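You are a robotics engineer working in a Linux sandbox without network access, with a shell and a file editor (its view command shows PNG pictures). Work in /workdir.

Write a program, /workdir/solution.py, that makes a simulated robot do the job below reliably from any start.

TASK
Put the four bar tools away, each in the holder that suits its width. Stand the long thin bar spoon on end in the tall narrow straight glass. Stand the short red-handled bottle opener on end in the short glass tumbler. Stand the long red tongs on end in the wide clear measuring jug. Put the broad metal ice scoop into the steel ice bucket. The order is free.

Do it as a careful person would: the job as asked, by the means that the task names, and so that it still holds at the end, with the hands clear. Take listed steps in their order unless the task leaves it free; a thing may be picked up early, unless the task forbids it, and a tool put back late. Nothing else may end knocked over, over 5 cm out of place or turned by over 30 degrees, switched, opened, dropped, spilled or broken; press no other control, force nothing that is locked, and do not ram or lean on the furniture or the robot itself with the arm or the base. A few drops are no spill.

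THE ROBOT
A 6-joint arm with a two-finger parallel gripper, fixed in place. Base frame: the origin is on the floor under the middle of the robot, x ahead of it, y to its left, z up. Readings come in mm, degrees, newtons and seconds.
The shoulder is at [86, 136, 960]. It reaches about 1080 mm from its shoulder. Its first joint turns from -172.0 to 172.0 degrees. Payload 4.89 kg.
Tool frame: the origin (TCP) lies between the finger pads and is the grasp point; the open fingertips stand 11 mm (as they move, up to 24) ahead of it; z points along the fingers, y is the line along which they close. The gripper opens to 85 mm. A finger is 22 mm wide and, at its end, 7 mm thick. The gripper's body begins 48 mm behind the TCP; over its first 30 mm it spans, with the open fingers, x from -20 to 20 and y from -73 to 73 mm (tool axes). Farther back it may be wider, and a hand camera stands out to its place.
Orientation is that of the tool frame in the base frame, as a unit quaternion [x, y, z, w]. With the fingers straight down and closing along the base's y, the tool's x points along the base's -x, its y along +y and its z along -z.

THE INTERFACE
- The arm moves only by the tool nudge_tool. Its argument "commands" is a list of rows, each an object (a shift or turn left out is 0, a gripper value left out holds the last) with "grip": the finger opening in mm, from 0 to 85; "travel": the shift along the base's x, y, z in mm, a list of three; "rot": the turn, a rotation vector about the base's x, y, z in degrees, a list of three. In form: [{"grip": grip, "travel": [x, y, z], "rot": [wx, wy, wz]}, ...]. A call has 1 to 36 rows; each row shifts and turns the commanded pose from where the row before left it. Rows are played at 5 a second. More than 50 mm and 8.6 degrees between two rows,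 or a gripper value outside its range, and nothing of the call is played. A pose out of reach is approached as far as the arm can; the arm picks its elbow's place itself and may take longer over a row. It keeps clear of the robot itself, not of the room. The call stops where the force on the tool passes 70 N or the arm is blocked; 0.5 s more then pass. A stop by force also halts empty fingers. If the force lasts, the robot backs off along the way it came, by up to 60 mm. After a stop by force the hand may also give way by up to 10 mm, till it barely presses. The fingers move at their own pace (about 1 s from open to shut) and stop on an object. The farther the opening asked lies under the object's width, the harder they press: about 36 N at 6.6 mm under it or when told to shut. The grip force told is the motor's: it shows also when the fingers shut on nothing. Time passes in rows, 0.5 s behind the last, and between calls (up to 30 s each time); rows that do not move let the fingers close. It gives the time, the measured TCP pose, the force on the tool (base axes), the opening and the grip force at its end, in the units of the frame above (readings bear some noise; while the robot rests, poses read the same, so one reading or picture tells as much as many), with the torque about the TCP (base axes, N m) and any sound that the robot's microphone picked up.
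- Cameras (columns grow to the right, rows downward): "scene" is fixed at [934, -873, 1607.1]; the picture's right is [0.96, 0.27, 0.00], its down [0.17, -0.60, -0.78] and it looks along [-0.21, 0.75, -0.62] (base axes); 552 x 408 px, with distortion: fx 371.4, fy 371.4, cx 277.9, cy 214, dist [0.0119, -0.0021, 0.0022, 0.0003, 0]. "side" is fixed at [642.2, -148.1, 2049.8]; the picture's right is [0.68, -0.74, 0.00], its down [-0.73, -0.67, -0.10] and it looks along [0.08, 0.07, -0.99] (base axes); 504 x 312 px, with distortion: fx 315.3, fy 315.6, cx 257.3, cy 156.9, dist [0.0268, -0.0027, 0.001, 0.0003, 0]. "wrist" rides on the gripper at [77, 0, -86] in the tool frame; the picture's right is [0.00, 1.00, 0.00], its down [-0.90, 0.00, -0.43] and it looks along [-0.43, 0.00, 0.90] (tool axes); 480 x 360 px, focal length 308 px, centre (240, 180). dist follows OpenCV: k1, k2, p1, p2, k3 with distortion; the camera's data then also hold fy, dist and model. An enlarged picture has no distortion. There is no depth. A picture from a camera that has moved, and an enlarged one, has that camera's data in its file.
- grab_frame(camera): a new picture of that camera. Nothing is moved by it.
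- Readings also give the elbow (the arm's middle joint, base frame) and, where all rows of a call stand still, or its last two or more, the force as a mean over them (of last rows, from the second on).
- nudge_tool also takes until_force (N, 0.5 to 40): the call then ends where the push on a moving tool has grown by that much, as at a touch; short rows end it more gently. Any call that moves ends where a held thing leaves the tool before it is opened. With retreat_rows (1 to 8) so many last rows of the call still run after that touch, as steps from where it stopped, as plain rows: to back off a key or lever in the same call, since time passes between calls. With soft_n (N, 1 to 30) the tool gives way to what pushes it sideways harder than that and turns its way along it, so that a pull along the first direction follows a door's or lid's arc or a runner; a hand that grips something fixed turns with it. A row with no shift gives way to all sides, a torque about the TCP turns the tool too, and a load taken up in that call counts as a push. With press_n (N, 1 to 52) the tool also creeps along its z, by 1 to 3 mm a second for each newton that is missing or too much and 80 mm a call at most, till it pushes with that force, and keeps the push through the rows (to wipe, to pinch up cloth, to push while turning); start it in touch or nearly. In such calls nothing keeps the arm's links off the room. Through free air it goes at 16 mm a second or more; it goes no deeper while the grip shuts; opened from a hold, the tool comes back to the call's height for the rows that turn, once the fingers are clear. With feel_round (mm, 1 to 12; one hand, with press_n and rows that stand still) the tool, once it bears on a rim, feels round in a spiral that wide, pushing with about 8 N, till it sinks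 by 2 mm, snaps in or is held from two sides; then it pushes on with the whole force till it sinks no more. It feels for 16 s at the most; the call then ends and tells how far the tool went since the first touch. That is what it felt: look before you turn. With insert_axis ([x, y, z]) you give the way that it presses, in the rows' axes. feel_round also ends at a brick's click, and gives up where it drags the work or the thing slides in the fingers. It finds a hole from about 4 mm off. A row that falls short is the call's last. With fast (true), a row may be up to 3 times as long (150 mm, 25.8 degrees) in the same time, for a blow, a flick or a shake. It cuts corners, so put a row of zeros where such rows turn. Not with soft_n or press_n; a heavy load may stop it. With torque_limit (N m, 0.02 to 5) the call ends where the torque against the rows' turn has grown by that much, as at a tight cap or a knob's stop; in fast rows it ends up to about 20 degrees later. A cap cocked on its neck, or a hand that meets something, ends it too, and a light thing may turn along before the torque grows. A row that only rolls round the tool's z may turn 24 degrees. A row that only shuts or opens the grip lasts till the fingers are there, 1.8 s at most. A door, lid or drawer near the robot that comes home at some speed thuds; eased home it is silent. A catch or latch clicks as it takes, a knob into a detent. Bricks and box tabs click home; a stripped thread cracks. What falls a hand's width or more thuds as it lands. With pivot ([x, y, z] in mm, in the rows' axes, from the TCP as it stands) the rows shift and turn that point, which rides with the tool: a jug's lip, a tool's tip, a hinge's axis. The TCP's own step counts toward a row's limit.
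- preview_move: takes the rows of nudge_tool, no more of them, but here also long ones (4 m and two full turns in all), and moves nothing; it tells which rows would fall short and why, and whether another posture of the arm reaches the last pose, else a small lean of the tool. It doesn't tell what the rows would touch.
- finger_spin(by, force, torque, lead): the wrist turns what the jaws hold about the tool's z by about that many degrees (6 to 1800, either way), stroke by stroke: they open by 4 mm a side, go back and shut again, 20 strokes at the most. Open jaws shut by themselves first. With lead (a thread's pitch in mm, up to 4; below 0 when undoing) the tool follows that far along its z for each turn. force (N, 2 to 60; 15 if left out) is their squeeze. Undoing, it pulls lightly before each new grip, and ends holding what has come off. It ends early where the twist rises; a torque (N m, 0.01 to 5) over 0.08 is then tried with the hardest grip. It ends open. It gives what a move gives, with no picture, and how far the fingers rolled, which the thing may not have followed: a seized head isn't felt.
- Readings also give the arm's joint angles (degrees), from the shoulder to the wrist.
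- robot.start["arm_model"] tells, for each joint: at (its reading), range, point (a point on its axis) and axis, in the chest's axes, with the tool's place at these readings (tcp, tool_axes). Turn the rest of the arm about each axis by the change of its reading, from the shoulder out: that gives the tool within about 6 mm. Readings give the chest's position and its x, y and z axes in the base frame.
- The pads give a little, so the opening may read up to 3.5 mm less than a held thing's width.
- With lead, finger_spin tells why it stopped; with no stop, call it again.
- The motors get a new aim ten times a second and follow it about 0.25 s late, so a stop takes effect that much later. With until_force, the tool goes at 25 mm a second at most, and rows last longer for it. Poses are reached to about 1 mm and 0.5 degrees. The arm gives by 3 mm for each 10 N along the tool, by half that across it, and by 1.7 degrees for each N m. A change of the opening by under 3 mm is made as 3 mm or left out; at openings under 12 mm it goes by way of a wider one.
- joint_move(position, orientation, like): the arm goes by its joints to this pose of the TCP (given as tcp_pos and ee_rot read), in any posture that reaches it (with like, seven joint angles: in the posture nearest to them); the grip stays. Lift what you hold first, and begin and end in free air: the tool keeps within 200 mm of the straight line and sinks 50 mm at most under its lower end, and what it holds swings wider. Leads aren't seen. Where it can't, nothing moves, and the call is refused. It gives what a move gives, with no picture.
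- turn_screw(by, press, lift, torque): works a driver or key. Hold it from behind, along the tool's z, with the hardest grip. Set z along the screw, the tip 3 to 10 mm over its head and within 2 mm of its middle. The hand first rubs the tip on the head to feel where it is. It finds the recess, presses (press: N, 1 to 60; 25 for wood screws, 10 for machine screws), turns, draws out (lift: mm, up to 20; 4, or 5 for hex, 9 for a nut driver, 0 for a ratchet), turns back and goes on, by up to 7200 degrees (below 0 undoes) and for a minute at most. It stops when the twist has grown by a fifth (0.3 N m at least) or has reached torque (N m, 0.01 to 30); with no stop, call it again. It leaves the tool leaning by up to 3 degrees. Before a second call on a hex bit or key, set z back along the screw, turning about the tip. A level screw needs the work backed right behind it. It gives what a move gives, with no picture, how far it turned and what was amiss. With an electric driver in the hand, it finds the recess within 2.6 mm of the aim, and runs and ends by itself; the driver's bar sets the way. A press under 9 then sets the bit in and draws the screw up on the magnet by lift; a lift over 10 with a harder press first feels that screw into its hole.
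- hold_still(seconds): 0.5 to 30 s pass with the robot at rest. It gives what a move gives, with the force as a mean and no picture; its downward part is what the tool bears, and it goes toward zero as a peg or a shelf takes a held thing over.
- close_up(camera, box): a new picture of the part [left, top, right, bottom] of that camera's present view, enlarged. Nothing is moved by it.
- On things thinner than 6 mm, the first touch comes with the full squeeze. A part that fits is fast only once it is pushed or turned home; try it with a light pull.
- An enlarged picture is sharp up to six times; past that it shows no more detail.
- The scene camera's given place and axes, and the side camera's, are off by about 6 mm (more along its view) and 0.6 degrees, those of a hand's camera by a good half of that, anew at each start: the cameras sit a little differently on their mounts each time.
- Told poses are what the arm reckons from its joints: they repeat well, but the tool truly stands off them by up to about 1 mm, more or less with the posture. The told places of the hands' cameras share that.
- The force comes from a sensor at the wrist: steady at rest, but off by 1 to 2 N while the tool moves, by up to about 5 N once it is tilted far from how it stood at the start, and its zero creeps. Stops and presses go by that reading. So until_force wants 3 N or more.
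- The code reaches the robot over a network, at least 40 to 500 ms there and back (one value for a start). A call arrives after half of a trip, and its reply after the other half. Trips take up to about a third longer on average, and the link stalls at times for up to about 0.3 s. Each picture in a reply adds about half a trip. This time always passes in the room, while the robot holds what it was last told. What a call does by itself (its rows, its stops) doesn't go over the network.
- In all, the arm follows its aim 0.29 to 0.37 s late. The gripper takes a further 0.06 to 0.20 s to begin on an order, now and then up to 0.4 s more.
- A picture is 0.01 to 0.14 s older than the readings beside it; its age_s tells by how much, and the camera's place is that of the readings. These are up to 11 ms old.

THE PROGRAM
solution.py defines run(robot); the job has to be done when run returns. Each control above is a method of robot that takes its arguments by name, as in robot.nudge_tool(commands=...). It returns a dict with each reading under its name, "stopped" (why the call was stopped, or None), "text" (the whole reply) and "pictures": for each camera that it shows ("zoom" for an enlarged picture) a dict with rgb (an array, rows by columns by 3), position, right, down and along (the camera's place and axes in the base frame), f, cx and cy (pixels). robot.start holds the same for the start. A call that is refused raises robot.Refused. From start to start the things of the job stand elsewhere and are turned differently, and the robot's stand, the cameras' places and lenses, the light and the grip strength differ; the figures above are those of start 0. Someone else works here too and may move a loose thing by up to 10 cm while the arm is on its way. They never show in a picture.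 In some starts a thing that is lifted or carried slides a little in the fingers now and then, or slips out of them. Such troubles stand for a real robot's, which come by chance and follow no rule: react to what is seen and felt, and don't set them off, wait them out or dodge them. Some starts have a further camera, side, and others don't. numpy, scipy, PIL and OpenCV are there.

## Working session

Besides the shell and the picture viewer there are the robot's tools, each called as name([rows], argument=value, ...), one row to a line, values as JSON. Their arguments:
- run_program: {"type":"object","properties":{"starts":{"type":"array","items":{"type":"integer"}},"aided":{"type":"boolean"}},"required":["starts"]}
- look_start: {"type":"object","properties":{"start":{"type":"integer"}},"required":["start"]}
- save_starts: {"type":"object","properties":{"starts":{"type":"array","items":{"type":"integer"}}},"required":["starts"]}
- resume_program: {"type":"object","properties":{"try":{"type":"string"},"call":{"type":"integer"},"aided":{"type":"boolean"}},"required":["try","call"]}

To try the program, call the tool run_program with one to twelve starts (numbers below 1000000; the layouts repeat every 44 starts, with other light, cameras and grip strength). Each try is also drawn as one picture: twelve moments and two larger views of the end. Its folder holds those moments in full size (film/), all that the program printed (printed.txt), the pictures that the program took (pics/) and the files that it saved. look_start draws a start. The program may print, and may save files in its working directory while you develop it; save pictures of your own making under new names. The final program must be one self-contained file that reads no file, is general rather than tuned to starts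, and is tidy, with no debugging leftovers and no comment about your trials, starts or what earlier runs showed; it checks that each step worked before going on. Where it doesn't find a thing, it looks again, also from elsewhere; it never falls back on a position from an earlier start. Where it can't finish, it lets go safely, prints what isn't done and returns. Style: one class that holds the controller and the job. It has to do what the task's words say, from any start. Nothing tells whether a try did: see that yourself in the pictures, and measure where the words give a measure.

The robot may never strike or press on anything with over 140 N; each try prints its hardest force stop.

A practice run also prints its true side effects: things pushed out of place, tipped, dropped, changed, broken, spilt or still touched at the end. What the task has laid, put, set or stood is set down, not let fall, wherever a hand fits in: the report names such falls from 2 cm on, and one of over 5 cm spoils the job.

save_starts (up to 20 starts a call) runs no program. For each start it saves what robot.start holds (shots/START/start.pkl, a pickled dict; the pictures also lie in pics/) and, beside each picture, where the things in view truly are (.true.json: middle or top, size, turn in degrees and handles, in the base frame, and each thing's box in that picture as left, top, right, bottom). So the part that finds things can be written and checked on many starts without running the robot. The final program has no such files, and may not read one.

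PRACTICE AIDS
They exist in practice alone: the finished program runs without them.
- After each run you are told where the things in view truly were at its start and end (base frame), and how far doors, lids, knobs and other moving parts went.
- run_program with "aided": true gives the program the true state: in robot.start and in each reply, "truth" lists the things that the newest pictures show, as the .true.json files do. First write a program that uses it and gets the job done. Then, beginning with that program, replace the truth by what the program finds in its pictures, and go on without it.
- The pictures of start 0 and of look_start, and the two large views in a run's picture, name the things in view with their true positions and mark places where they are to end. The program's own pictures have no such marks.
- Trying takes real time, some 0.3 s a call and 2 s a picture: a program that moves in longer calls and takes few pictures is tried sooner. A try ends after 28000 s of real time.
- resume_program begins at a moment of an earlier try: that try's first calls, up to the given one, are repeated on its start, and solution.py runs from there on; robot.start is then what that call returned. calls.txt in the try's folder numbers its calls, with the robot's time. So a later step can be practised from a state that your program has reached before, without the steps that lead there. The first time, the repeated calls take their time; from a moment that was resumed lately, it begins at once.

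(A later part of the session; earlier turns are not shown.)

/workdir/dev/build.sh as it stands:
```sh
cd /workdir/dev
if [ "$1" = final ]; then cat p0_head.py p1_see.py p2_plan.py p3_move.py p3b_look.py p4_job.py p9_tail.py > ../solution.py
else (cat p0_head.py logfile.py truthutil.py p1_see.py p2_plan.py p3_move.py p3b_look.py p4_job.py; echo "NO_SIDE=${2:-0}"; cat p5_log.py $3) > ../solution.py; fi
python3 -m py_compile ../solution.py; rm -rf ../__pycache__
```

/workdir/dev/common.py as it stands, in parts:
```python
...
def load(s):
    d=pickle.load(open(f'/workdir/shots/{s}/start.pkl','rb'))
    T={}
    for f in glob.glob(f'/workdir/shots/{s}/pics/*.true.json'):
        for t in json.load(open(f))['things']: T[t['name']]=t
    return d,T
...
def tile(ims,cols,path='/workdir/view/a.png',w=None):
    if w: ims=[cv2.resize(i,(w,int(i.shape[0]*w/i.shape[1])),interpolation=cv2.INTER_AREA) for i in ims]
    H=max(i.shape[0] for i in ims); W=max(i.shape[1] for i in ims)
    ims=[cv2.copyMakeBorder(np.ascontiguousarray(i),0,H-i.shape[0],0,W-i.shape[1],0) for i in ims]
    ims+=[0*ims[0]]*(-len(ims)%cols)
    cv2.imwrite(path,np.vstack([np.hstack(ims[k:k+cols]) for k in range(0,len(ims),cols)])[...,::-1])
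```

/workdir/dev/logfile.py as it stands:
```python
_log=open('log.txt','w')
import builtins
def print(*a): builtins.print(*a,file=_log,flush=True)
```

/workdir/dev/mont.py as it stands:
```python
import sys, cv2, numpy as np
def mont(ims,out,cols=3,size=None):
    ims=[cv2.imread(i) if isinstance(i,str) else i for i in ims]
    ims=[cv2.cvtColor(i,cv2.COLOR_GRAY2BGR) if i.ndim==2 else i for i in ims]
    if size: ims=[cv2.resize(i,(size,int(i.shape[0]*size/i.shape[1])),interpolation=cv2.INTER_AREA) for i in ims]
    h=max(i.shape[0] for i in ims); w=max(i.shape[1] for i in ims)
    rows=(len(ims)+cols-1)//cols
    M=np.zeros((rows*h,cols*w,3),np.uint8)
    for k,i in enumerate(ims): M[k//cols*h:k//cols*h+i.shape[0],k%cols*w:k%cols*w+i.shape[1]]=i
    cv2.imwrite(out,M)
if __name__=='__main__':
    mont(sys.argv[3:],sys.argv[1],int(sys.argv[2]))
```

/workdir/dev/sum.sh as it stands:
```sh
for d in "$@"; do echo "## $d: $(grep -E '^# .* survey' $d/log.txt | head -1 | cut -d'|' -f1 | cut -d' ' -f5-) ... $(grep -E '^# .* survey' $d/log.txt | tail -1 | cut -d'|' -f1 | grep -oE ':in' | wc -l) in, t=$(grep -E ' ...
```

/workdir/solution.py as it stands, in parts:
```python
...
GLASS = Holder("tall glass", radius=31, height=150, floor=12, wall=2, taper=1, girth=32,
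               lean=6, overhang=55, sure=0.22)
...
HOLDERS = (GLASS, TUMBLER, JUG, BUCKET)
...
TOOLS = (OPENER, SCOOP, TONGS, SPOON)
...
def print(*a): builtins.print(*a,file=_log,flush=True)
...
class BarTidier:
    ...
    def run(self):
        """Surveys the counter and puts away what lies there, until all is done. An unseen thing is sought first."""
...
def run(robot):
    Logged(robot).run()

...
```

run_program(starts=[227,43,51,87], aided=true)

```text
start 227: the program ran to its end; ended at 372 s after 195 calls; force stops 0; side effects: none; picture: runs/038_start227/film.png
truly, at the start (base frame, mm): bar spoon middle [532.0, -462.0, 854.0], turned 0.0 degrees; tall glass middle [966.0, -377.0, 925.0], turned -114.0 degrees; bottle opener middle [531.0, -317.0, 862.0], turned -66.0 degrees; tumbler middle [716.0, -364.0, 896.0], turned -92.0 degrees; tongs middle [523.0, -134.0, 863.0], turned -20.0 degrees; measuring jug middle [902.0, -181.0, 922.0], turned -55.0 degrees; ice scoop middle [563.0, 230.0, 871.0], turned -36.0 degrees; ice bucket middle [931.0, 240.0, 945.0], turned 121.0 degrees
truly, at the end (base frame, mm): bar spoon middle [939.0, -378.0, 1000.0], turned -6.0 degrees; tall glass middle [966.0, -377.0, 925.0], turned -114.0 degrees; bottle opener middle [721.0, -357.0, 923.0], turned -113.0 degrees; tumbler middle [716.0, -364.0, 896.0], turned -92.0 degrees; tongs middle [935.0, -182.0, 987.0], turned -168.0 degrees; measuring jug middle [902.0, -181.0, 922.0], turned -56.0 degrees; ice scoop middle [900.0, 236.0, 949.0], turned -177.0 degrees; ice bucket middle [931.0, 240.0, 945.0], turned 121.0 degrees
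truly, parts that move: ice bucket handle turns from 93 (shut) to -93 (open) degrees: 93 at the start, 93 to 93 on the way, 93 at the end; bar power switch turns from 0 (shut) to 90 (open) degrees: 90 at the start, 90 to 90 on the way, 90 at the end; lime cordial pump slides from 0 (shut) to 18 (open) mm: -0 at the start, -0 to -0 on the way, -0 at the end; sugar syrup pump slides from 0 (shut) to 18 (open) mm: -0 at the start, -0 to -0 on the way, -0 at the end; gantry gin push bar slides from 0 (shut) to 12 (open) mm: -0 at the start, -0 to -0 on the way, -0 at the end; gantry whisky push bar slides from 0 (shut) to 12 (open) mm: -0 at the start, -0 to -0 on the way, -0 at the end; gantry curacao push bar slides from 0 (shut) to 12 (open) mm: -0 at the start, -0 to -0 on the way, -0 at the end

start 43: the program ran to its end; ended at 629 s after 330 calls; force stops 0; side effects: none; picture: runs/038_start43/film.png
truly, at the start (base frame, mm): bar spoon middle [465.0, -388.0, 854.0], turned -21.0 degrees; tall glass middle [947.0, -399.0, 925.0], turned 177.0 degrees; bottle opener middle [663.0, -65.0, 862.0], turned -170.0 degrees; tumbler middle [756.0, -392.0, 896.0], turned -127.0 degrees; tongs middle [562.0, -155.0, 865.0], turned -174.0 degrees; measuring jug middle [867.0, -138.0, 922.0], turned 134.0 degrees; ice scoop middle [467.0, 268.0, 871.0], turned 158.0 degrees; ice bucket middle [900.0, 222.0, 945.0], turned 90.0 degrees
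truly, at the end (base frame, mm): bar spoon middle [924.0, -386.0, 999.0], turned -29.0 degrees; tall glass middle [947.0, -399.0, 925.0], turned 177.0 degrees; bottle opener middle [762.0, -398.0, 923.0], turned 125.0 degrees; tumbler middle [756.0, -392.0, 896.0], turned -127.0 degrees; tongs middle [841.0, -129.0, 987.0], turned -41.0 degrees; measuring jug middle [867.0, -138.0, 922.0], turned 134.0 degrees; ice scoop middle [865.0, 215.0, 952.0], turned -179.0 degrees; ice bucket middle [900.0, 222.0, 945.0], turned 90.0 degrees
truly, parts that move: ice bucket handle turns from 93 (shut) to -93 (open) degrees: 93 at the start, 93 to 93 on the way, 93 at the end; gantry curacao push bar slides from 0 (shut) to 12 (open) mm: -0 at the start, -0 to -0 on the way, -0 at the end; sugar syrup pump slides from 0 (shut) to 18 (open) mm: -0 at the start, -0 to -0 on the way, -0 at the end; gantry whisky push bar slides from 0 (shut) to 12 (open) mm: -0 at the start, -0 to -0 on the way, -0 at the end; lime cordial pump slides from 0 (shut) to 18 (open) mm: -0 at the start, -0 to -0 on the way, -0 at the end; gantry gin push bar slides from 0 (shut) to 12 (open) mm: -0 at the start, -0 to -0 on the way, -0 at the end; bar power switch turns from 0 (shut) to 90 (open) degrees: 90 at the start, 90 to 90 on the way, 90 at the end

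start 51: the program ran to its end; ended at 358 s after 194 calls; force stops 0; side effects: none; picture: runs/038_start51/film.png
truly, at the start (base frame, mm): bar spoon middle [532.0, -462.0, 854.0], turned 0.0 degrees; tall glass middle [966.0, -377.0, 925.0], turned -114.0 degrees; bottle opener middle [531.0, -317.0, 862.0], turned -66.0 degrees; tumbler middle [716.0, -364.0, 896.0], turned -92.0 degrees; tongs middle [523.0, -134.0, 863.0], turned -20.0 degrees; measuring jug middle [902.0, -181.0, 922.0], turned -55.0 degrees; ice scoop middle [563.0, 230.0, 871.0], turned -36.0 degrees; ice bucket middle [931.0, 240.0, 945.0], turned 121.0 degrees
truly, at the end (base frame, mm): bar spoon middle [940.0, -378.0, 1000.0], turned 1.0 degrees; tall glass middle [966.0, -377.0, 925.0], turned -114.0 degrees; bottle opener middle [723.0, -359.0, 923.0], turned -137.0 degrees; tumbler middle [716.0, -364.0, 896.0], turned -92.0 degrees; tongs middle [937.0, -176.0, 987.0], turned -159.0 degrees; measuring jug middle [902.0, -181.0, 922.0], turned -55.0 degrees; ice scoop middle [895.0, 235.0, 952.0], turned 179.0 degrees; ice bucket middle [931.0, 240.0, 945.0], turned 121.0 degrees
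truly, parts that move: ice bucket handle turns from 93 (shut) to -93 (open) degrees: 93 at the start, 93 to 93 on the way, 93 at the end; bar power switch turns from 0 (shut) to 90 (open) degrees: 90 at the start, 90 to 90 on the way, 90 at the end; lime cordial pump slides from 0 (shut) to 18 (open) mm: -0 at the start, -0 to -0 on the way, -0 at the end; sugar syrup pump slides from 0 (shut) to 18 (open) mm: -0 at the start, -0 to -0 on the way, -0 at the end; gantry gin push bar slides from 0 (shut) to 12 (open) mm: -0 at the start, -0 to -0 on the way, -0 at the end; gantry whisky push bar slides from 0 (shut) to 12 (open) mm: -0 at the start, -0 to -0 on the way, -0 at the end; gantry curacao push bar slides from 0 (shut) to 12 (open) mm: -0 at the start, -0 to -0 on the way, -0 at the end

start 87: the program ran to its end; ended at 499 s after 238 calls; force stops 0; side effects: none; picture: runs/038_start87/film.png
truly, at the start (base frame, mm): bar spoon middle [465.0, -388.0, 854.0], turned -21.0 degrees; tall glass middle [947.0, -399.0, 925.0], turned 177.0 degrees; bottle opener middle [663.0, -65.0, 862.0], turned -170.0 degrees; tumbler middle [756.0, -392.0, 896.0], turned -127.0 degrees; tongs middle [562.0, -155.0, 865.0], turned -174.0 degrees; measuring jug middle [867.0, -139.0, 922.0], turned 134.0 degrees; ice scoop middle [467.0, 268.0, 871.0], turned 158.0 degrees; ice bucket middle [900.0, 222.0, 945.0], turned 90.0 degrees
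truly, at the end (base frame, mm): bar spoon middle [924.0, -386.0, 999.0], turned -33.0 degrees; tall glass middle [947.0, -399.0, 925.0], turned 177.0 degrees; bottle opener middle [761.0, -399.0, 923.0], turned 133.0 degrees; tumbler middle [756.0, -392.0, 896.0], turned -127.0 degrees; tongs middle [845.0, -129.0, 987.0], turned -44.0 degrees; measuring jug middle [867.0, -139.0, 922.0], turned 134.0 degrees; ice scoop middle [863.0, 211.0, 952.0], turned -171.0 degrees; ice bucket middle [900.0, 222.0, 945.0], turned 90.0 degrees
truly, parts that move: ice bucket handle turns from 93 (shut) to -93 (open) degrees: 93 at the start, 93 to 93 on the way, 93 at the end; gantry curacao push bar slides from 0 (shut) to 12 (open) mm: -0 at the start, -0 to -0 on the way, -0 at the end; sugar syrup pump slides from 0 (shut) to 18 (open) mm: -0 at the start, -0 to -0 on the way, -0 at the end; gantry whisky push bar slides from 0 (shut) to 12 (open) mm: -0 at the start, -0 to -0 on the way, -0 at the end; lime cordial pump slides from 0 (shut) to 18 (open) mm: -0 at the start, -0 to -0 on the way, -0 at the end; gantry gin push bar slides from 0 (shut) to 12 (open) mm: -0 at the start, -0 to -0 on the way, -0 at the end; bar power switch turns from 0 (shut) to 90 (open) degrees: 90 at the start, 90 to 90 on the way, 90 at the end
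```

```bash
cd /workdir/runs; sh ../dev/sum.sh 038_*; for d in 038_*; do echo "--- $d"; grep -E '^== bar|survey|spoon' $d/log.txt | grep -v '^  [0-9]' | cut -c1-210 | tail -9; done
```

```text
## 038_start227: glass:6 mbler:3 g jug:3 ucket:3 pener:3 scoop:5 tongs:3 spoon:3 mem316 cpu30  ... 4 in, t=365
## 038_start43: glass:1 mbler:1 g jug:2 ucket:2 pener:2 scoop:5 tongs:4 spoon:7 mem307 cpu30  ... 4 in, t=623
Setback: the ice scoop is not where it was seen. Setback: the bar spoon slipped out of the fingers. Setback: the bar spoon slipped out of the fingers. 
## 038_start51: glass:3 mbler:5 g jug:2 ucket:3 pener:4 scoop:4 tongs:2 spoon:2 mem314 cpu30  ... 4 in, t=350
## 038_start87: glass:2 mbler:2 g jug:1 ucket:2 pener:2 scoop:4 tongs:3 spoon:4 mem309 cpu30  ... 4 in, t=493
Setback: the tongs slipped out of the fingers. 
--- 038_start227
# 244 landed spoon shift 3 err 2 | find_again(spoon) 0.38
== bar spoon u 234.0 a 33.0 U lean -0.0 family 1 w 4.4
# 256 held spoon tip shift [-1.  0.  2.] holder 0 true c [146.  -0.  -1.] h [189.   1.  -0.] | find_again(glass) 0.54 find_held(spoon) 0.52
# 259 held spoon tip shift [-1.  0.  0.] holder 0 true c [146.   0.  -2.] h [189.   1.  -1.] | find_again(glass) 0.54 find_held(spoon) 0.36
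# 272 held spoon tip shift [ 1.  0. -1.] holder 0 true c [146.   0.  -2.] h [189.   1.  -2.] | find_again(glass) 0.56 find_held(spoon) 0.23
  MOVED bar spoon [-8.  2. -8.] to [939.0, -378.0, 1000.0] yaw -6.0->-6.0 tilt 111
# 292 after spoon True true [939.0, -378.0, 1000.0] | find_leaning(spoon) 0.32 outside 0.17 at [ 952. -414.  996.]
# 365 after spoon True true [939.0, -378.0, 1000.0] | find_again(glass) 0.32 find_again(mbler) 0.38 find_again(g jug) 0.31 find_again(ucket) 0.36 find_leaning(tongs) 0.59 find_leaning(scoop) 0.45 find_leaning(p
# 365 survey None glass:6 mbler:2 g jug:3 ucket:4 pener:in scoop:in tongs:in spoon:in mem316 cpu60 | 
--- 038_start43
# 510 landed spoon shift 1 err 2 | find_again(spoon) 0.46
== bar spoon u 228.0 a 12.0 U lean 2.0 family 1 w 4.1
# 520 held spoon tip shift [-1.  0.  3.] holder 0 true c [146.   0.   2.] h [190.   0.   2.] | find_again(glass) 0.46 find_held(spoon) 0.37
# 523 held spoon tip shift [ 0. -0. -1.] holder 0 true c [146.  -0.   0.] h [190.  -0.   2.] | find_again(glass) 0.46 find_held(spoon) 0.29
# 534 held spoon tip shift [ 0. -0. -1.] holder 0 true c [147.   1.   0.] h [190.   0.   0.] | find_again(glass) 0.48 find_held(spoon) 0.27
  MOVED bar spoon [-9.  5. -9.] to [924.0, -386.0, 999.0] yaw -29.0->-29.0 tilt 70
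# 553 after spoon True true [924.0, -386.0, 999.0] | find_leaning(spoon) 0.32 outside 0.17 at [ 980. -421.  991.]
# 623 after spoon True true [924.0, -386.0, 999.0] | find_again(glass) 0.40 find_again(mbler) 0.39 find_again(g jug) 0.38 find_again(ucket) 0.34 find_leaning(tongs) 0.49 find_leaning(scoop) 0.44 find_leaning(pe
# 623 survey None glass:1 mbler:1 g jug:2 ucket:2 pener:in scoop:in tongs:in spoon:in mem307 cpu116 | 
--- 038_start51
# 236 landed spoon shift 2 err 4 | find_again(spoon) 0.42
== bar spoon u 237.0 a 33.0 U lean -0.0 family 1 w 4.5
# 247 held spoon tip shift [ 1.  0. -1.] holder 0 true c [142.  -0.  -1.] h [185.   1.  -1.] | find_again(glass) 0.55 find_held(spoon) 0.50
# 250 held spoon tip shift [ 0.  0. -0.] holder 0 true c [141.   0.  -1.] h [184.   0.  -2.] | find_again(glass) 0.52 find_held(spoon) 0.31
# 262 held spoon tip shift [ 1.  0. -1.] holder 0 true c [142.   1.  -2.] h [185.   1.  -2.] | find_again(glass) 0.52 find_held(spoon) 0.27
  MOVED bar spoon [-10.  -1.  -8.] to [940.0, -378.0, 1000.0] yaw 1.0->1.0 tilt 112
# 282 after spoon True true [940.0, -378.0, 1000.0] | find_leaning(spoon) 0.35 outside 0.15 at [ 999. -368.  995.]
# 350 after spoon True true [940.0, -378.0, 1000.0] | find_again(glass) 0.44 find_again(mbler) 0.43 find_again(g jug) 0.40 find_again(ucket) 0.40 find_leaning(tongs) 0.64 find_leaning(scoop) 0.46 find_leaning(p
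# 350 survey None glass:3 mbler:3 g jug:2 ucket:3 pener:in scoop:in tongs:in spoon:in mem314 cpu60 | 
--- 038_start87
# 362 landed spoon shift 2 err 2 | find_again(spoon) 0.41
== bar spoon u 230.0 a 12.0 U lean 0.0 family 1 w 4.4
# 375 held spoon tip shift [-1.  0.  3.] holder 0 true c [146.   1.   3.] h [190.   0.   2.] | find_again(glass) 0.47 find_held(spoon) 0.25
# 378 held spoon tip shift [ 0.  0. -0.] holder 0 true c [147.   0.   3.] h [191.   1.   3.] | find_again(glass) 0.44 find_held(spoon) 0.35
# 390 held spoon tip shift [ 1.  0. -3.] holder 0 true c [147.   1.   2.] h [190.   1.   2.] | find_again(glass) 0.47 find_held(spoon) 0.30
  MOVED bar spoon [-7.  4. -8.] to [924.0, -386.0, 999.0] yaw -32.0->-33.0 tilt 112
# 412 after spoon True true [924.0, -386.0, 999.0] | find_leaning(spoon) 0.30 outside 0.14 at [ 979. -423.  987.]
# 493 after spoon True true [924.0, -386.0, 999.0] | find_again(glass) 0.41 find_again(mbler) 0.37 find_again(g jug) 0.37 find_again(ucket) 0.35 find_leaning(tongs) 0.53 find_leaning(scoop) 0.42 find_leaning(pe
# 493 survey None glass:2 mbler:1 g jug:1 ucket:2 pener:in scoop:in tongs:in spoon:in mem309 cpu79 | 
```

```bash
cd /workdir/dev; sh build.sh final; cp ../solution.py final_v6.py; diff final_v5.py final_v6.py; awk 'length>120' ../solution.py | wc -l; cat > /tmp/mock.py <<'EOF'
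import sys; sys.path.insert(0,'/workdir/dev'); sys.dont_write_bytecode=True
from common import load
from final_v6 import *
class R:
    start=load(0)[0]
    class Refused(Exception): pass
def trial(hidden_for):
    log=[]
    class M(BarTidier):
        n=0
        def get_clear(s): pass
        def travel(s,g): log.append('home')
        def next_tool(s,t): return t[0]
        def put_away(s,t): log.append(t.name[-5:]); s.stood.add(t)
        def survey(s):
            s.n+=1; log.append('S')
            s.where={t:np.eye(4) for t in HOLDERS+TOOLS if t not in s.stood and not (t is GLASS and s.n<=hidden_for)}
            return list(s.stood)
    M(R).run(); print(hidden_for,log)
for h in (0,1,2,3,4,99): trial(h)
EOF
python3 /tmp/mock.py; rm -rf __pycache__ ../__pycache__
```

```text
8c8
< from dataclasses import dataclass
---
> from dataclasses import dataclass, replace
869a870,879
>     def least_cost(self, tool):
>         """The cost of taking and standing a tool that lies so freely that any grasp can be had."""
>         best = np.inf
>         for grip in tool.grips:
>             grasps, cost = self.grasps(tool, replace(grip, lean=0))
>             for k in np.argsort(cost):
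>                 if cost[k] + 25 < best:
>                     best = min(best, cost[k] + self.plan_stand(tool, grip, np.linalg.inv(grasps[k]))[2])
>         return best
> 
871c881,884
<         """The best grip and TCP pose for taking a tool that lies there, and the cost of that and of standing it."""
---
>         """The best grip and TCP pose for taking a tool that lies there, and the cost of that and of standing it.
> 
>         Where a grasp does not suit the holder, the cost is that of laying the tool afresh for one that does.
>         """
872a886
>         afresh = np.clip(50 + self.least_cost(tool), 100, 475)
881c895
<                     total = cost[k] + min(self.plan_stand(tool, grip, np.linalg.inv(hands[k]) @ where)[2], 100)
---
>                     total = cost[k] + min(self.plan_stand(tool, grip, np.linalg.inv(hands[k]) @ where)[2], afresh)
934c948
<         """The tool to put away next: the first one, unless another order is clearly easier."""
---
>         """The tool to put away next: the first one, unless it keeps failing or another order is clearly easier."""
942c956,957
<             totals.append(own * (2 if own == 500 else 1) + others + 6 * len(totals))
---
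>             reluctance = 6 * len(totals) + 40 * max(self.attempts[tool] - 3, 0)
>             totals.append(own * (2 if own == 500 else 1) + others + reluctance)
1186c1201
<             self.find_holder(holder, views["wrist"])
---
>             self.find_holder(holder, sum(views.values(), []))
1338a1354,1360
>     def put_all_away(self, tools):
>         while tools:
>             tool = self.next_tool(tools)
>             self.attempts[tool] += 1
>             self.put_away(tool)
>             tools.remove(tool)
> 
1340c1362,1363
<         done, fruitless = [], 0
---
>         """Surveys the counter and puts away what lies there, until all is done. An unseen thing is sought first."""
>         done, searches = [], 0
1346,1347c1369,1370
<                 fruitless += not ready
<                 if len(done) == len(TOOLS) or fruitless == 3 or not rounds_left:
---
>                 searches = searches + 1 if len(done + ready) < len(TOOLS) else 0
>                 if len(done) == len(TOOLS) or (searches > 4 and not ready) or not rounds_left:
1349,1353c1372,1373
<                 while ready:
<                     tool = self.next_tool([tool for tool in ready if self.attempts[tool] < 4] or ready)
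<                     self.attempts[tool] += 1
<                     self.put_away(tool)
<                     ready.remove(tool)
---
>                 if searches not in (1, 2):
>                     self.put_all_away(ready)
0
0 ['S', 'pener', 'scoop', 'tongs', 'spoon', 'S', 'home']
1 ['S', 'S', 'pener', 'scoop', 'tongs', 'spoon', 'S', 'home']
2 ['S', 'S', 'S', 'pener', 'scoop', 'tongs', 'spoon', 'S', 'home']
3 ['S', 'S', 'S', 'pener', 'scoop', 'tongs', 'S', 'spoon', 'S', 'home']
4 ['S', 'S', 'S', 'pener', 'scoop', 'tongs', 'S', 'S', 'spoon', 'S', 'home']
Not done: the bar spoon is not seen in the tall glass.
99 ['S', 'S', 'S', 'pener', 'scoop', 'tongs', 'S', 'S', 'home']
```

run_program(starts=[226,228,229,230,231,232,233,234,236,237,239,271])

```text
start 226: the program ran to its end; ended at 366 s after 192 calls; force stops 0; side effects: none; picture: runs/039_start226/film.png
truly, at the start (base frame, mm): bar spoon middle [419.0, -795.0, 854.0], turned 1.0 degrees; tall glass middle [592.0, -598.0, 925.0], turned -105.0 degrees; bottle opener middle [601.0, -471.0, 862.0], turned 44.0 degrees; tumbler middle [450.0, -685.0, 896.0], turned 12.0 degrees; tongs middle [529.0, -300.0, 865.0], turned 15.0 degrees; measuring jug middle [855.0, -376.0, 922.0], turned -18.0 degrees; ice scoop middle [399.0, -89.0, 871.0], turned -139.0 degrees; ice bucket middle [911.0, -21.0, 945.0], turned -51.0 degrees; ice bucket handle middle [861.0, -60.0, 1017.0], turned to 93.0 degrees (shut 93.0, open -93.0)
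truly, at the end (base frame, mm): bar spoon middle [593.0, -624.0, 1000.0], turned 89.0 degrees; tall glass middle [592.0, -598.0, 925.0], turned -105.0 degrees; bottle opener middle [451.0, -673.0, 920.0], turned -92.0 degrees; tumbler middle [450.0, -685.0, 896.0], turned 12.0 degrees; tongs middle [811.0, -341.0, 986.0], turned -62.0 degrees; measuring jug middle [855.0, -376.0, 922.0], turned -18.0 degrees; ice scoop middle [878.0, -30.0, 951.0], turned -169.0 degrees; ice bucket middle [910.0, -21.0, 945.0], turned -51.0 degrees; ice bucket handle middle [860.0, -60.0, 1017.0], turned to 93.0 degrees (shut 93.0, open -93.0)
truly, parts that move: ice bucket handle turns from 93 (shut) to -93 (open) degrees: 93 at the start, 93 to 93 on the way, 93 at the end; gantry gin push bar slides from 0 (shut) to 12 (open) mm: -0 at the start, -0 to -0 on the way, -0 at the end; gantry whisky push bar slides from 0 (shut) to 12 (open) mm: -0 at the start, -0 to -0 on the way, -0 at the end; bar power switch turns from 0 (shut) to 90 (open) degrees: 90 at the start, 90 to 90 on the way, 90 at the end; gantry curacao push bar slides from 0 (shut) to 12 (open) mm: -0 at the start, -0 to -0 on the way, -0 at the end; sugar syrup pump slides from 0 (shut) to 18 (open) mm: -0 at the start, -0 to -0 on the way, -0 at the end; lime cordial pump slides from 0 (shut) to 18 (open) mm: -0 at the start, -0 to -0 on the way, -0 at the end

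start 228: the program ran to its end; ended at 382 s after 195 calls; force stops 0; side effects: none; picture: runs/039_start228/film.png
truly, at the start (base frame, mm): bar spoon middle [629.0, -361.0, 854.0], turned -62.0 degrees; tall glass middle [899.0, -349.0, 925.0], turned 141.0 degrees; bottle opener middle [677.0, -63.0, 862.0], turned -6.0 degrees; tumbler middle [1024.0, -341.0, 896.0], turned -124.0 degrees; tongs middle [572.0, -136.0, 865.0], turned 179.0 degrees; measuring jug middle [1025.0, -121.0, 922.0], turned 6.0 degrees; ice scoop middle [526.0, 205.0, 871.0], turned 113.0 degrees; ice bucket middle [815.0, 374.0, 945.0], turned -41.0 degrees
truly, at the end (base frame, mm): bar spoon middle [911.0, -373.0, 1000.0], turned 122.0 degrees; tall glass middle [899.0, -349.0, 925.0], turned 141.0 degrees; bottle opener middle [1015.0, -332.0, 921.0], turned -52.0 degrees; tumbler middle [1024.0, -341.0, 896.0], turned -124.0 degrees; tongs middle [963.0, -131.0, 985.0], turned -18.0 degrees; measuring jug middle [1024.0, -121.0, 922.0], turned 6.0 degrees; ice scoop middle [812.0, 422.0, 962.0], turned 96.0 degrees; ice bucket middle [815.0, 374.0, 945.0], turned -41.0 degrees
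truly, parts that move: ice bucket handle turns from 93 (shut) to -93 (open) degrees: 93 at the start, 93 to 93 on the way, 93 at the end; bar power switch turns from 0 (shut) to 90 (open) degrees: 90 at the start, 90 to 90 on the way, 90 at the end; lime cordial pump slides from 0 (shut) to 18 (open) mm: -0 at the start, -0 to -0 on the way, -0 at the end; sugar syrup pump slides from 0 (shut) to 18 (open) mm: -0 at the start, -0 to -0 on the way, -0 at the end; gantry curacao push bar slides from 0 (shut) to 12 (open) mm: -0 at the start, -0 to -0 on the way, -0 at the end; gantry gin push bar slides from 0 (shut) to 12 (open) mm: -0 at the start, -0 to -0 on the way, -0 at the end; gantry whisky push bar slides from 0 (shut) to 12 (open) mm: -0 at the start, -0 to -0 on the way, -0 at the end

start 229: the program ran to its end; ended at 368 s after 197 calls; force stops 0; side effects: none; picture: runs/039_start229/film.png
truly, at the start (base frame, mm): bar spoon middle [759.0, -423.0, 854.0], turned 142.0 degrees; tall glass middle [982.0, -396.0, 925.0], turned -107.0 degrees; bottle opener middle [580.0, -169.0, 862.0], turned 10.0 degrees; tumbler middle [859.0, -175.0, 896.0], turned -77.0 degrees; tongs middle [476.0, 26.0, 865.0], turned 64.0 degrees; measuring jug middle [890.0, 33.0, 922.0], turned -102.0 degrees; ice scoop middle [490.0, 281.0, 871.0], turned -55.0 degrees; ice bucket middle [906.0, 295.0, 945.0], turned -148.0 degrees
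truly, at the end (base frame, mm): bar spoon middle [955.0, -394.0, 999.0], turned 0.0 degrees; tall glass middle [982.0, -396.0, 925.0], turned -107.0 degrees; bottle opener middle [860.0, -167.0, 923.0], turned -104.0 degrees; tumbler middle [859.0, -175.0, 896.0], turned -77.0 degrees; tongs middle [855.0, 61.0, 987.0], turned -33.0 degrees; measuring jug middle [890.0, 33.0, 922.0], turned -101.0 degrees; ice scoop middle [899.0, 291.0, 934.0], turned -146.0 degrees; ice bucket middle [906.0, 295.0, 945.0], turned -148.0 degrees
truly, parts that move: ice bucket handle turns from 93 (shut) to -93 (open) degrees: 93 at the start, 93 to 93 on the way, 93 at the end; bar power switch turns from 0 (shut) to 90 (open) degrees: 90 at the start, 90 to 90 on the way, 90 at the end; sugar syrup pump slides from 0 (shut) to 18 (open) mm: -0 at the start, -0 to -0 on the way, -0 at the end; lime cordial pump slides from 0 (shut) to 18 (open) mm: -0 at the start, -0 to -0 on the way, -0 at the end; gantry curacao push bar slides from 0 (shut) to 12 (open) mm: -0 at the start, -0 to -0 on the way, -0 at the end; gantry whisky push bar slides from 0 (shut) to 12 (open) mm: -0 at the start, -0 to -0 on the way, -0 at the end; gantry gin push bar slides from 0 (shut) to 12 (open) mm: -0 at the start, -0 to -0 on the way, -0 at the end

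start 230: the program ran to its end; ended at 421 s after 203 calls; force stops 0; side effects: none; picture: runs/039_start230/film.png
truly, at the start (base frame, mm): bar spoon middle [643.0, -214.0, 854.0], turned -107.0 degrees; tall glass middle [766.0, -345.0, 925.0], turned 94.0 degrees; bottle opener middle [635.0, 88.0, 862.0], turned 70.0 degrees; tumbler middle [887.0, -270.0, 896.0], turned 86.0 degrees; tongs middle [788.0, 222.0, 865.0], turned -105.0 degrees; measuring jug middle [1059.0, 249.0, 922.0], turned 1.0 degrees; ice scoop middle [560.0, 406.0, 871.0], turned 16.0 degrees; ice bucket middle [857.0, 475.0, 945.0], turned -173.0 degrees
truly, at the end (base frame, mm): bar spoon middle [779.0, -368.0, 999.0], turned 119.0 degrees; tall glass middle [766.0, -345.0, 925.0], turned 94.0 degrees; bottle opener middle [895.0, -274.0, 923.0], turned 174.0 degrees; tumbler middle [887.0, -270.0, 896.0], turned 86.0 degrees; tongs middle [1005.0, 229.0, 987.0], turned 4.0 degrees; measuring jug middle [1059.0, 249.0, 922.0], turned 1.0 degrees; ice scoop middle [821.0, 476.0, 952.0], turned 179.0 degrees; ice bucket middle [857.0, 475.0, 945.0], turned -173.0 degrees
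truly, parts that move: ice bucket handle turns from 93 (shut) to -93 (open) degrees: 93 at the start, 93 to 93 on the way, 93 at the end; lime cordial pump slides from 0 (shut) to 18 (open) mm: -0 at the start, -0 to -0 on the way, -0 at the end; sugar syrup pump slides from 0 (shut) to 18 (open) mm: -0 at the start, -0 to -0 on the way, -0 at the end; gantry whisky push bar slides from 0 (shut) to 12 (open) mm: -0 at the start, -0 to -0 on the way, -0 at the end; gantry gin push bar slides from 0 (shut) to 12 (open) mm: -0 at the start, -0 to -0 on the way, -0 at the end; gantry curacao push bar slides from 0 (shut) to 12 (open) mm: -0 at the start, -0 to -0 on the way, -0 at the end; bar power switch turns from 0 (shut) to 90 (open) degrees: 90 at the start, 90 to 90 on the way, 90 at the end

start 231: the program ran to its end; ended at 465 s after 211 calls; force stops 0; side effects: none; picture: runs/039_start231/film.png
truly, at the start (base frame, mm): bar spoon middle [560.0, -328.0, 854.0], turned -9.0 degrees; tall glass middle [746.0, -235.0, 925.0], turned -140.0 degrees; bottle opener middle [725.0, -99.0, 862.0], turned 131.0 degrees; tumbler middle [929.0, -213.0, 896.0], turned 133.0 degrees; tongs middle [453.0, -111.0, 865.0], turned 84.0 degrees; measuring jug middle [938.0, 38.0, 922.0], turned -49.0 degrees; ice scoop middle [514.0, 170.0, 871.0], turned -29.0 degrees; ice bucket middle [829.0, 439.0, 945.0], turned -7.0 degrees
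truly, at the end (base frame, mm): bar spoon middle [758.0, -258.0, 999.0], turned 122.0 degrees; tall glass middle [746.0, -235.0, 925.0], turned -140.0 degrees; bottle opener middle [917.0, -209.0, 921.0], turned -5.0 degrees; tumbler middle [929.0, -213.0, 896.0], turned 133.0 degrees; tongs middle [886.0, 41.0, 986.0], turned -3.0 degrees; measuring jug middle [938.0, 38.0, 922.0], turned -49.0 degrees; ice scoop middle [794.0, 438.0, 951.0], turned 175.0 degrees; ice bucket middle [829.0, 439.0, 945.0], turned -7.0 degrees
truly, parts that move: ice bucket handle turns from 93 (shut) to -93 (open) degrees: 93 at the start, 93 to 93 on the way, 93 at the end; sugar syrup pump slides from 0 (shut) to 18 (open) mm: -0 at the start, -0 to -0 on the way, -0 at the end; lime cordial pump slides from 0 (shut) to 18 (open) mm: -0 at the start, -0 to -0 on the way, -0 at the end; gantry curacao push bar slides from 0 (shut) to 12 (open) mm: -0 at the start, -0 to -0 on the way, -0 at the end; gantry whisky push bar slides from 0 (shut) to 12 (open) mm: -0 at the start, -0 to -0 on the way, -0 at the end; gantry gin push bar slides from 0 (shut) to 12 (open) mm: -0 at the start, -0 to -0 on the way, -0 at the end; bar power switch turns from 0 (shut) to 90 (open) degrees: 90 at the start, 90 to 90 on the way, 90 at the end

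start 232: the program ran to its end; ended at 352 s after 191 calls; force stops 0; side effects: none; picture: runs/039_start232/film.png
truly, at the start (base frame, mm): bar spoon middle [681.0, -370.0, 854.0], turned 132.0 degrees; tall glass middle [1013.0, -422.0, 925.0], turned 94.0 degrees; bottle opener middle [529.0, -187.0, 862.0], turned 173.0 degrees; tumbler middle [959.0, -293.0, 896.0], turned -144.0 degrees; tongs middle [600.0, -38.0, 865.0], turned 141.0 degrees; measuring jug middle [846.0, -34.0, 922.0], turned -17.0 degrees; ice scoop middle [572.0, 321.0, 871.0], turned -120.0 degrees; ice bucket middle [968.0, 317.0, 945.0], turned 10.0 degrees
truly, at the end (base frame, mm): bar spoon middle [986.0, -419.0, 1000.0], turned -2.0 degrees; tall glass middle [1013.0, -422.0, 925.0], turned 94.0 degrees; bottle opener middle [947.0, -295.0, 921.0], turned 8.0 degrees; tumbler middle [959.0, -293.0, 896.0], turned -144.0 degrees; tongs middle [784.0, -26.0, 987.0], turned -31.0 degrees; measuring jug middle [846.0, -35.0, 922.0], turned -17.0 degrees; ice scoop middle [933.0, 309.0, 951.0], turned -170.0 degrees; ice bucket middle [968.0, 317.0, 945.0], turned 10.0 degrees
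truly, parts that move: ice bucket handle turns from 93 (shut) to -93 (open) degrees: 93 at the start, 93 to 93 on the way, 93 at the end; bar power switch turns from 0 (shut) to 90 (open) degrees: 90 at the start, 90 to 90 on the way, 90 at the end; lime cordial pump slides from 0 (shut) to 18 (open) mm: -0 at the start, -0 to -0 on the way, -0 at the end; sugar syrup pump slides from 0 (shut) to 18 (open) mm: -0 at the start, -0 to -0 on the way, -0 at the end; gantry curacao push bar slides from 0 (shut) to 12 (open) mm: -0 at the start, -0 to -0 on the way, -0 at the end; gantry gin push bar slides from 0 (shut) to 12 (open) mm: -0 at the start, -0 to -0 on the way, -0 at the end; gantry whisky push bar slides from 0 (shut) to 12 (open) mm: -0 at the start, -0 to -0 on the way, -0 at the end

start 233: the program ran to its end; ended at 708 s after 370 calls; force stops 0; side effects: none; picture: runs/039_start233/film.png
truly, at the start (base frame, mm): bar spoon middle [624.0, -412.0, 854.0], turned 89.0 degrees; tall glass middle [797.0, -350.0, 925.0], turned 82.0 degrees; bottle opener middle [488.0, -174.0, 862.0], turned 19.0 degrees; tumbler middle [903.0, -238.0, 896.0], turned 119.0 degrees; tongs middle [528.0, -16.0, 865.0], turned -172.0 degrees; measuring jug middle [875.0, -73.0, 922.0], turned -22.0 degrees; ice scoop middle [557.0, 374.0, 871.0], turned -136.0 degrees; ice bucket middle [838.0, 323.0, 945.0], turned 141.0 degrees
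truly, at the end (base frame, mm): bar spoon middle [809.0, -373.0, 1000.0], turned 120.0 degrees; tall glass middle [797.0, -350.0, 925.0], turned 82.0 degrees; bottle opener middle [891.0, -235.0, 920.0], turned -9.0 degrees; tumbler middle [903.0, -238.0, 896.0], turned 119.0 degrees; tongs middle [815.0, -64.0, 986.0], turned -29.0 degrees; measuring jug middle [874.0, -74.0, 922.0], turned -21.0 degrees; ice scoop middle [809.0, 301.0, 952.0], turned -147.0 degrees; ice bucket middle [838.0, 323.0, 945.0], turned 141.0 degrees
truly, parts that move: ice bucket handle turns from 93 (shut) to -93 (open) degrees: 93 at the start, 93 to 93 on the way, 93 at the end; sugar syrup pump slides from 0 (shut) to 18 (open) mm: -0 at the start, -0 to -0 on the way, -0 at the end; lime cordial pump slides from 0 (shut) to 18 (open) mm: -0 at the start, -0 to -0 on the way, -0 at the end; gantry curacao push bar slides from 0 (shut) to 12 (open) mm: -0 at the start, -0 to -0 on the way, -0 at the end; gantry whisky push bar slides from 0 (shut) to 12 (open) mm: -0 at the start, -0 to -0 on the way, -0 at the end; gantry gin push bar slides from 0 (shut) to 12 (open) mm: -0 at the start, -0 to -0 on the way, -0 at the end
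Setback: the fingers met something over the ice scoop.
Setback: the ice scoop slipped out of the fingers.
Setback: the ice scoop slipped out of the fingers.
Setback: the bar spoon slipped out of the fingers.

start 234: the program ran to its end; ended at 412 s after 195 calls; force stops 0; side effects: none; picture: runs/039_start234/film.png
truly, at the start (base frame, mm): bar spoon middle [814.0, -437.0, 854.0], turned 55.0 degrees; tall glass middle [1032.0, -393.0, 925.0], turned 136.0 degrees; bottle opener middle [862.0, -167.0, 862.0], turned -111.0 degrees; tumbler middle [991.0, -251.0, 896.0], turned -98.0 degrees; tongs middle [778.0, -4.0, 865.0], turned -1.0 degrees; measuring jug middle [1097.0, -38.0, 922.0], turned -80.0 degrees; ice scoop middle [687.0, 208.0, 871.0], turned -121.0 degrees; ice bucket middle [995.0, 374.0, 945.0], turned 96.0 degrees
truly, at the end (base frame, mm): bar spoon middle [1008.0, -383.0, 1000.0], turned -29.0 degrees; tall glass middle [1032.0, -393.0, 925.0], turned 136.0 degrees; bottle opener middle [998.0, -256.0, 923.0], turned 143.0 degrees; tumbler middle [991.0, -251.0, 896.0], turned -98.0 degrees; tongs middle [1069.0, -58.0, 988.0], turned 24.0 degrees; measuring jug middle [1097.0, -38.0, 922.0], turned -80.0 degrees; ice scoop middle [967.0, 352.0, 951.0], turned -147.0 degrees; ice bucket middle [995.0, 374.0, 945.0], turned 96.0 degrees
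truly, parts that move: sugar syrup pump slides from 0 (shut) to 18 (open) mm: -0 at the start, -0 to -0 on the way, -0 at the end; gantry curacao push bar slides from 0 (shut) to 12 (open) mm: -0 at the start, -0 to -0 on the way, -0 at the end; lime cordial pump slides from 0 (shut) to 18 (open) mm: -0 at the start, -0 to -0 on the way, -0 at the end; gantry whisky push bar slides from 0 (shut) to 12 (open) mm: -0 at the start, -0 to -0 on the way, -0 at the end; ice bucket handle turns from 93 (shut) to -93 (open) degrees: 93 at the start, 93 to 93 on the way, 93 at the end; gantry gin push bar slides from 0 (shut) to 12 (open) mm: -0 at the start, -0 to -0 on the way, -0 at the end; bar power switch turns from 0 (shut) to 90 (open) degrees: 90 at the start, 90 to 90 on the way, 90 at the end

start 236: the program ran to its end; ended at 346 s after 192 calls; force stops 0; side effects: none; picture: runs/039_start236/film.png
truly, at the start (base frame, mm): bar spoon middle [511.0, -521.0, 854.0], turned 124.0 degrees; tall glass middle [820.0, -604.0, 925.0], turned -90.0 degrees; bottle opener middle [715.0, -435.0, 862.0], turned 3.0 degrees; tumbler middle [975.0, -460.0, 896.0], turned -42.0 degrees; tongs middle [526.0, -229.0, 865.0], turned -157.0 degrees; measuring jug middle [870.0, -265.0, 922.0], turned 130.0 degrees; ice scoop middle [658.0, -28.0, 871.0], turned 63.0 degrees; ice bucket middle [892.0, 42.0, 945.0], turned 122.0 degrees
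truly, at the end (base frame, mm): bar spoon middle [832.0, -627.0, 999.0], turned 120.0 degrees; tall glass middle [820.0, -604.0, 925.0], turned -90.0 degrees; bottle opener middle [963.0, -461.0, 920.0], turned 8.0 degrees; tumbler middle [975.0, -460.0, 896.0], turned -42.0 degrees; tongs middle [848.0, -254.0, 987.0], turned -45.0 degrees; measuring jug middle [870.0, -265.0, 922.0], turned 131.0 degrees; ice scoop middle [870.0, 1.0, 955.0], turned -123.0 degrees; ice bucket middle [892.0, 41.0, 945.0], turned 122.0 degrees
truly, parts that move: ice bucket handle turns from 93 (shut) to -93 (open) degrees: 93 at the start, 93 to 93 on the way, 93 at the end; lime cordial pump slides from 0 (shut) to 18 (open) mm: -0 at the start, -0 to -0 on the way, -0 at the end; sugar syrup pump slides from 0 (shut) to 18 (open) mm: -0 at the start, -0 to -0 on the way, -0 at the end; gantry curacao push bar slides from 0 (shut) to 12 (open) mm: -0 at the start, -0 to -0 on the way, -0 at the end; gantry whisky push bar slides from 0 (shut) to 12 (open) mm: -0 at the start, -0 to -0 on the way, -0 at the end; gantry gin push bar slides from 0 (shut) to 12 (open) mm: -0 at the start, -0 to -0 on the way, -0 at the end

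start 237: the program ran to its end; ended at 534 s after 237 calls; force stops 0; side effects: none; picture: runs/039_start237/film.png
truly, at the start (base frame, mm): bar spoon middle [451.0, -349.0, 854.0], turned 65.0 degrees; tall glass middle [666.0, -394.0, 925.0], turned 101.0 degrees; bottle opener middle [458.0, 21.0, 862.0], turned -78.0 degrees; tumbler middle [876.0, -203.0, 896.0], turned 85.0 degrees; tongs middle [570.0, 102.0, 865.0], turned 96.0 degrees; measuring jug middle [830.0, 7.0, 922.0], turned -109.0 degrees; ice scoop middle [549.0, 391.0, 871.0], turned -34.0 degrees; ice bucket middle [942.0, 335.0, 945.0], turned 178.0 degrees
truly, at the end (base frame, mm): bar spoon middle [681.0, -415.0, 999.0], turned 125.0 degrees; tall glass middle [666.0, -394.0, 925.0], turned 101.0 degrees; bottle opener middle [884.0, -202.0, 923.0], turned -169.0 degrees; tumbler middle [876.0, -203.0, 896.0], turned 85.0 degrees; tongs middle [792.0, 23.0, 987.0], turned -29.0 degrees; measuring jug middle [830.0, 7.0, 922.0], turned -109.0 degrees; ice scoop middle [908.0, 325.0, 952.0], turned -171.0 degrees; ice bucket middle [942.0, 335.0, 945.0], turned 178.0 degrees
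truly, parts that move: ice bucket handle turns from 93 (shut) to -93 (open) degrees: 93 at the start, 93 to 93 on the way, 93 at the end; sugar syrup pump slides from 0 (shut) to 18 (open) mm: -0 at the start, -0 to -0 on the way, -0 at the end; lime cordial pump slides from 0 (shut) to 18 (open) mm: -0 at the start, -0 to -0 on the way, -0 at the end; gantry curacao push bar slides from 0 (shut) to 12 (open) mm: -0 at the start, -0 to -0 on the way, -0 at the end; gantry whisky push bar slides from 0 (shut) to 12 (open) mm: -0 at the start, -0 to -0 on the way, -0 at the end; gantry gin push bar slides from 0 (shut) to 12 (open) mm: -0 at the start, -0 to -0 on the way, -0 at the end; bar power switch turns from 0 (shut) to 90 (open) degrees: 90 at the start, 90 to 90 on the way, 90 at the end
Setback: the tongs is not where it was seen.

start 239: the program ran to its end; ended at 366 s after 188 calls; force stops 0; side effects: none; picture: runs/039_start239/film.png
truly, at the start (base frame, mm): bar spoon middle [601.0, -178.0, 854.0], turned -160.0 degrees; tall glass middle [640.0, -329.0, 925.0], turned -114.0 degrees; bottle opener middle [542.0, 7.0, 862.0], turned -84.0 degrees; tumbler middle [679.0, -43.0, 896.0], turned 89.0 degrees; tongs middle [585.0, 131.0, 865.0], turned 0.0 degrees; measuring jug middle [842.0, 132.0, 922.0], turned -10.0 degrees; ice scoop middle [522.0, 296.0, 871.0], turned 125.0 degrees; ice bucket middle [958.0, 369.0, 945.0], turned 15.0 degrees
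truly, at the end (base frame, mm): bar spoon middle [627.0, -352.0, 1000.0], turned 58.0 degrees; tall glass middle [640.0, -329.0, 925.0], turned -114.0 degrees; bottle opener middle [682.0, -36.0, 923.0], turned -114.0 degrees; tumbler middle [679.0, -43.0, 896.0], turned 89.0 degrees; tongs middle [851.0, 171.0, 986.0], turned -97.0 degrees; measuring jug middle [843.0, 132.0, 922.0], turned -10.0 degrees; ice scoop middle [924.0, 359.0, 951.0], turned -169.0 degrees; ice bucket middle [958.0, 369.0, 945.0], turned 15.0 degrees
truly, parts that move: ice bucket handle turns from 93 (shut) to -93 (open) degrees: 93 at the start, 93 to 93 on the way, 93 at the end; gantry curacao push bar slides from 0 (shut) to 12 (open) mm: -0 at the start, -0 to -0 on the way, -0 at the end; gantry gin push bar slides from 0 (shut) to 12 (open) mm: -0 at the start, -0 to -0 on the way, -0 at the end; gantry whisky push bar slides from 0 (shut) to 12 (open) mm: -0 at the start, -0 to -0 on the way, -0 at the end; sugar syrup pump slides from 0 (shut) to 18 (open) mm: -0 at the start, -0 to -0 on the way, -0 at the end; bar power switch turns from 0 (shut) to 90 (open) degrees: 90 at the start, 90 to 90 on the way, 90 at the end; lime cordial pump slides from 0 (shut) to 18 (open) mm: -0 at the start, -0 to -0 on the way, -0 at the end

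start 271: the program ran to its end; ended at 680 s after 337 calls; force stops 0; side effects: none; picture: runs/039_start271/film.png
truly, at the start (base frame, mm): bar spoon middle [532.0, -462.0, 854.0], turned 0.0 degrees; tall glass middle [966.0, -377.0, 925.0], turned -114.0 degrees; bottle opener middle [531.0, -317.0, 862.0], turned -66.0 degrees; tumbler middle [716.0, -364.0, 896.0], turned -92.0 degrees; tongs middle [523.0, -134.0, 863.0], turned -20.0 degrees; measuring jug middle [902.0, -181.0, 922.0], turned -55.0 degrees; ice scoop middle [563.0, 230.0, 871.0], turned -36.0 degrees; ice bucket middle [931.0, 240.0, 945.0], turned 121.0 degrees
truly, at the end (base frame, mm): bar spoon middle [992.0, -378.0, 1000.0], turned 178.0 degrees; tall glass middle [966.0, -377.0, 925.0], turned -114.0 degrees; bottle opener middle [715.0, -356.0, 923.0], turned -103.0 degrees; tumbler middle [716.0, -364.0, 896.0], turned -92.0 degrees; tongs middle [890.0, -150.0, 998.0], turned -78.0 degrees; measuring jug middle [902.0, -181.0, 922.0], turned -55.0 degrees; ice scoop middle [914.0, 208.0, 951.0], turned -121.0 degrees; ice bucket middle [931.0, 240.0, 945.0], turned 121.0 degrees
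truly, parts that move: ice bucket handle turns from 93 (shut) to -93 (open) degrees: 93 at the start, 93 to 93 on the way, 93 at the end; gantry gin push bar slides from 0 (shut) to 12 (open) mm: -0 at the start, -0 to -0 on the way, -0 at the end; gantry whisky push bar slides from 0 (shut) to 12 (open) mm: -0 at the start, -0 to -0 on the way, -0 at the end; gantry curacao push bar slides from 0 (shut) to 12 (open) mm: -0 at the start, -0 to -0 on the way, -0 at the end; bar power switch turns from 0 (shut) to 90 (open) degrees: 90 at the start, 90 to 90 on the way, 90 at the end; sugar syrup pump slides from 0 (shut) to 18 (open) mm: -0 at the start, -0 to -0 on the way, -0 at the end; lime cordial pump slides from 0 (shut) to 18 (open) mm: -0 at the start, -0 to -0 on the way, -0 at the end
Setback: the ice scoop slipped out of the fingers.
Setback: the ice scoop slipped out of the fingers.
Setback: the bottle opener is not where it was seen.
```

```bash
cd /workdir/dev; cat > g_end.py <<'EOF'
import sys,glob,cv2,numpy as np
sys.dont_write_bytecode=True
from common import tile
ims=[]
for d in sorted(glob.glob(f'/workdir/runs/{sys.argv[1]}_*')):
    im=cv2.imread(sorted(glob.glob(d+'/film/*.png'))[-1])[...,::-1].copy(); h,w=im.shape[:2]
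    im=cv2.resize(im[int(.08*h):int(.92*h),int(.1*w):int(.92*w)],(400,304),interpolation=cv2.INTER_AREA)
    cv2.putText(im,d[-3:],(4,16),0,.6,(255,255,0),2); ims.append(im)
tile(ims,4)
EOF
python3 g_end.py 039; cmp ../solution.py final_v6.py && echo same
```

```text
same
```

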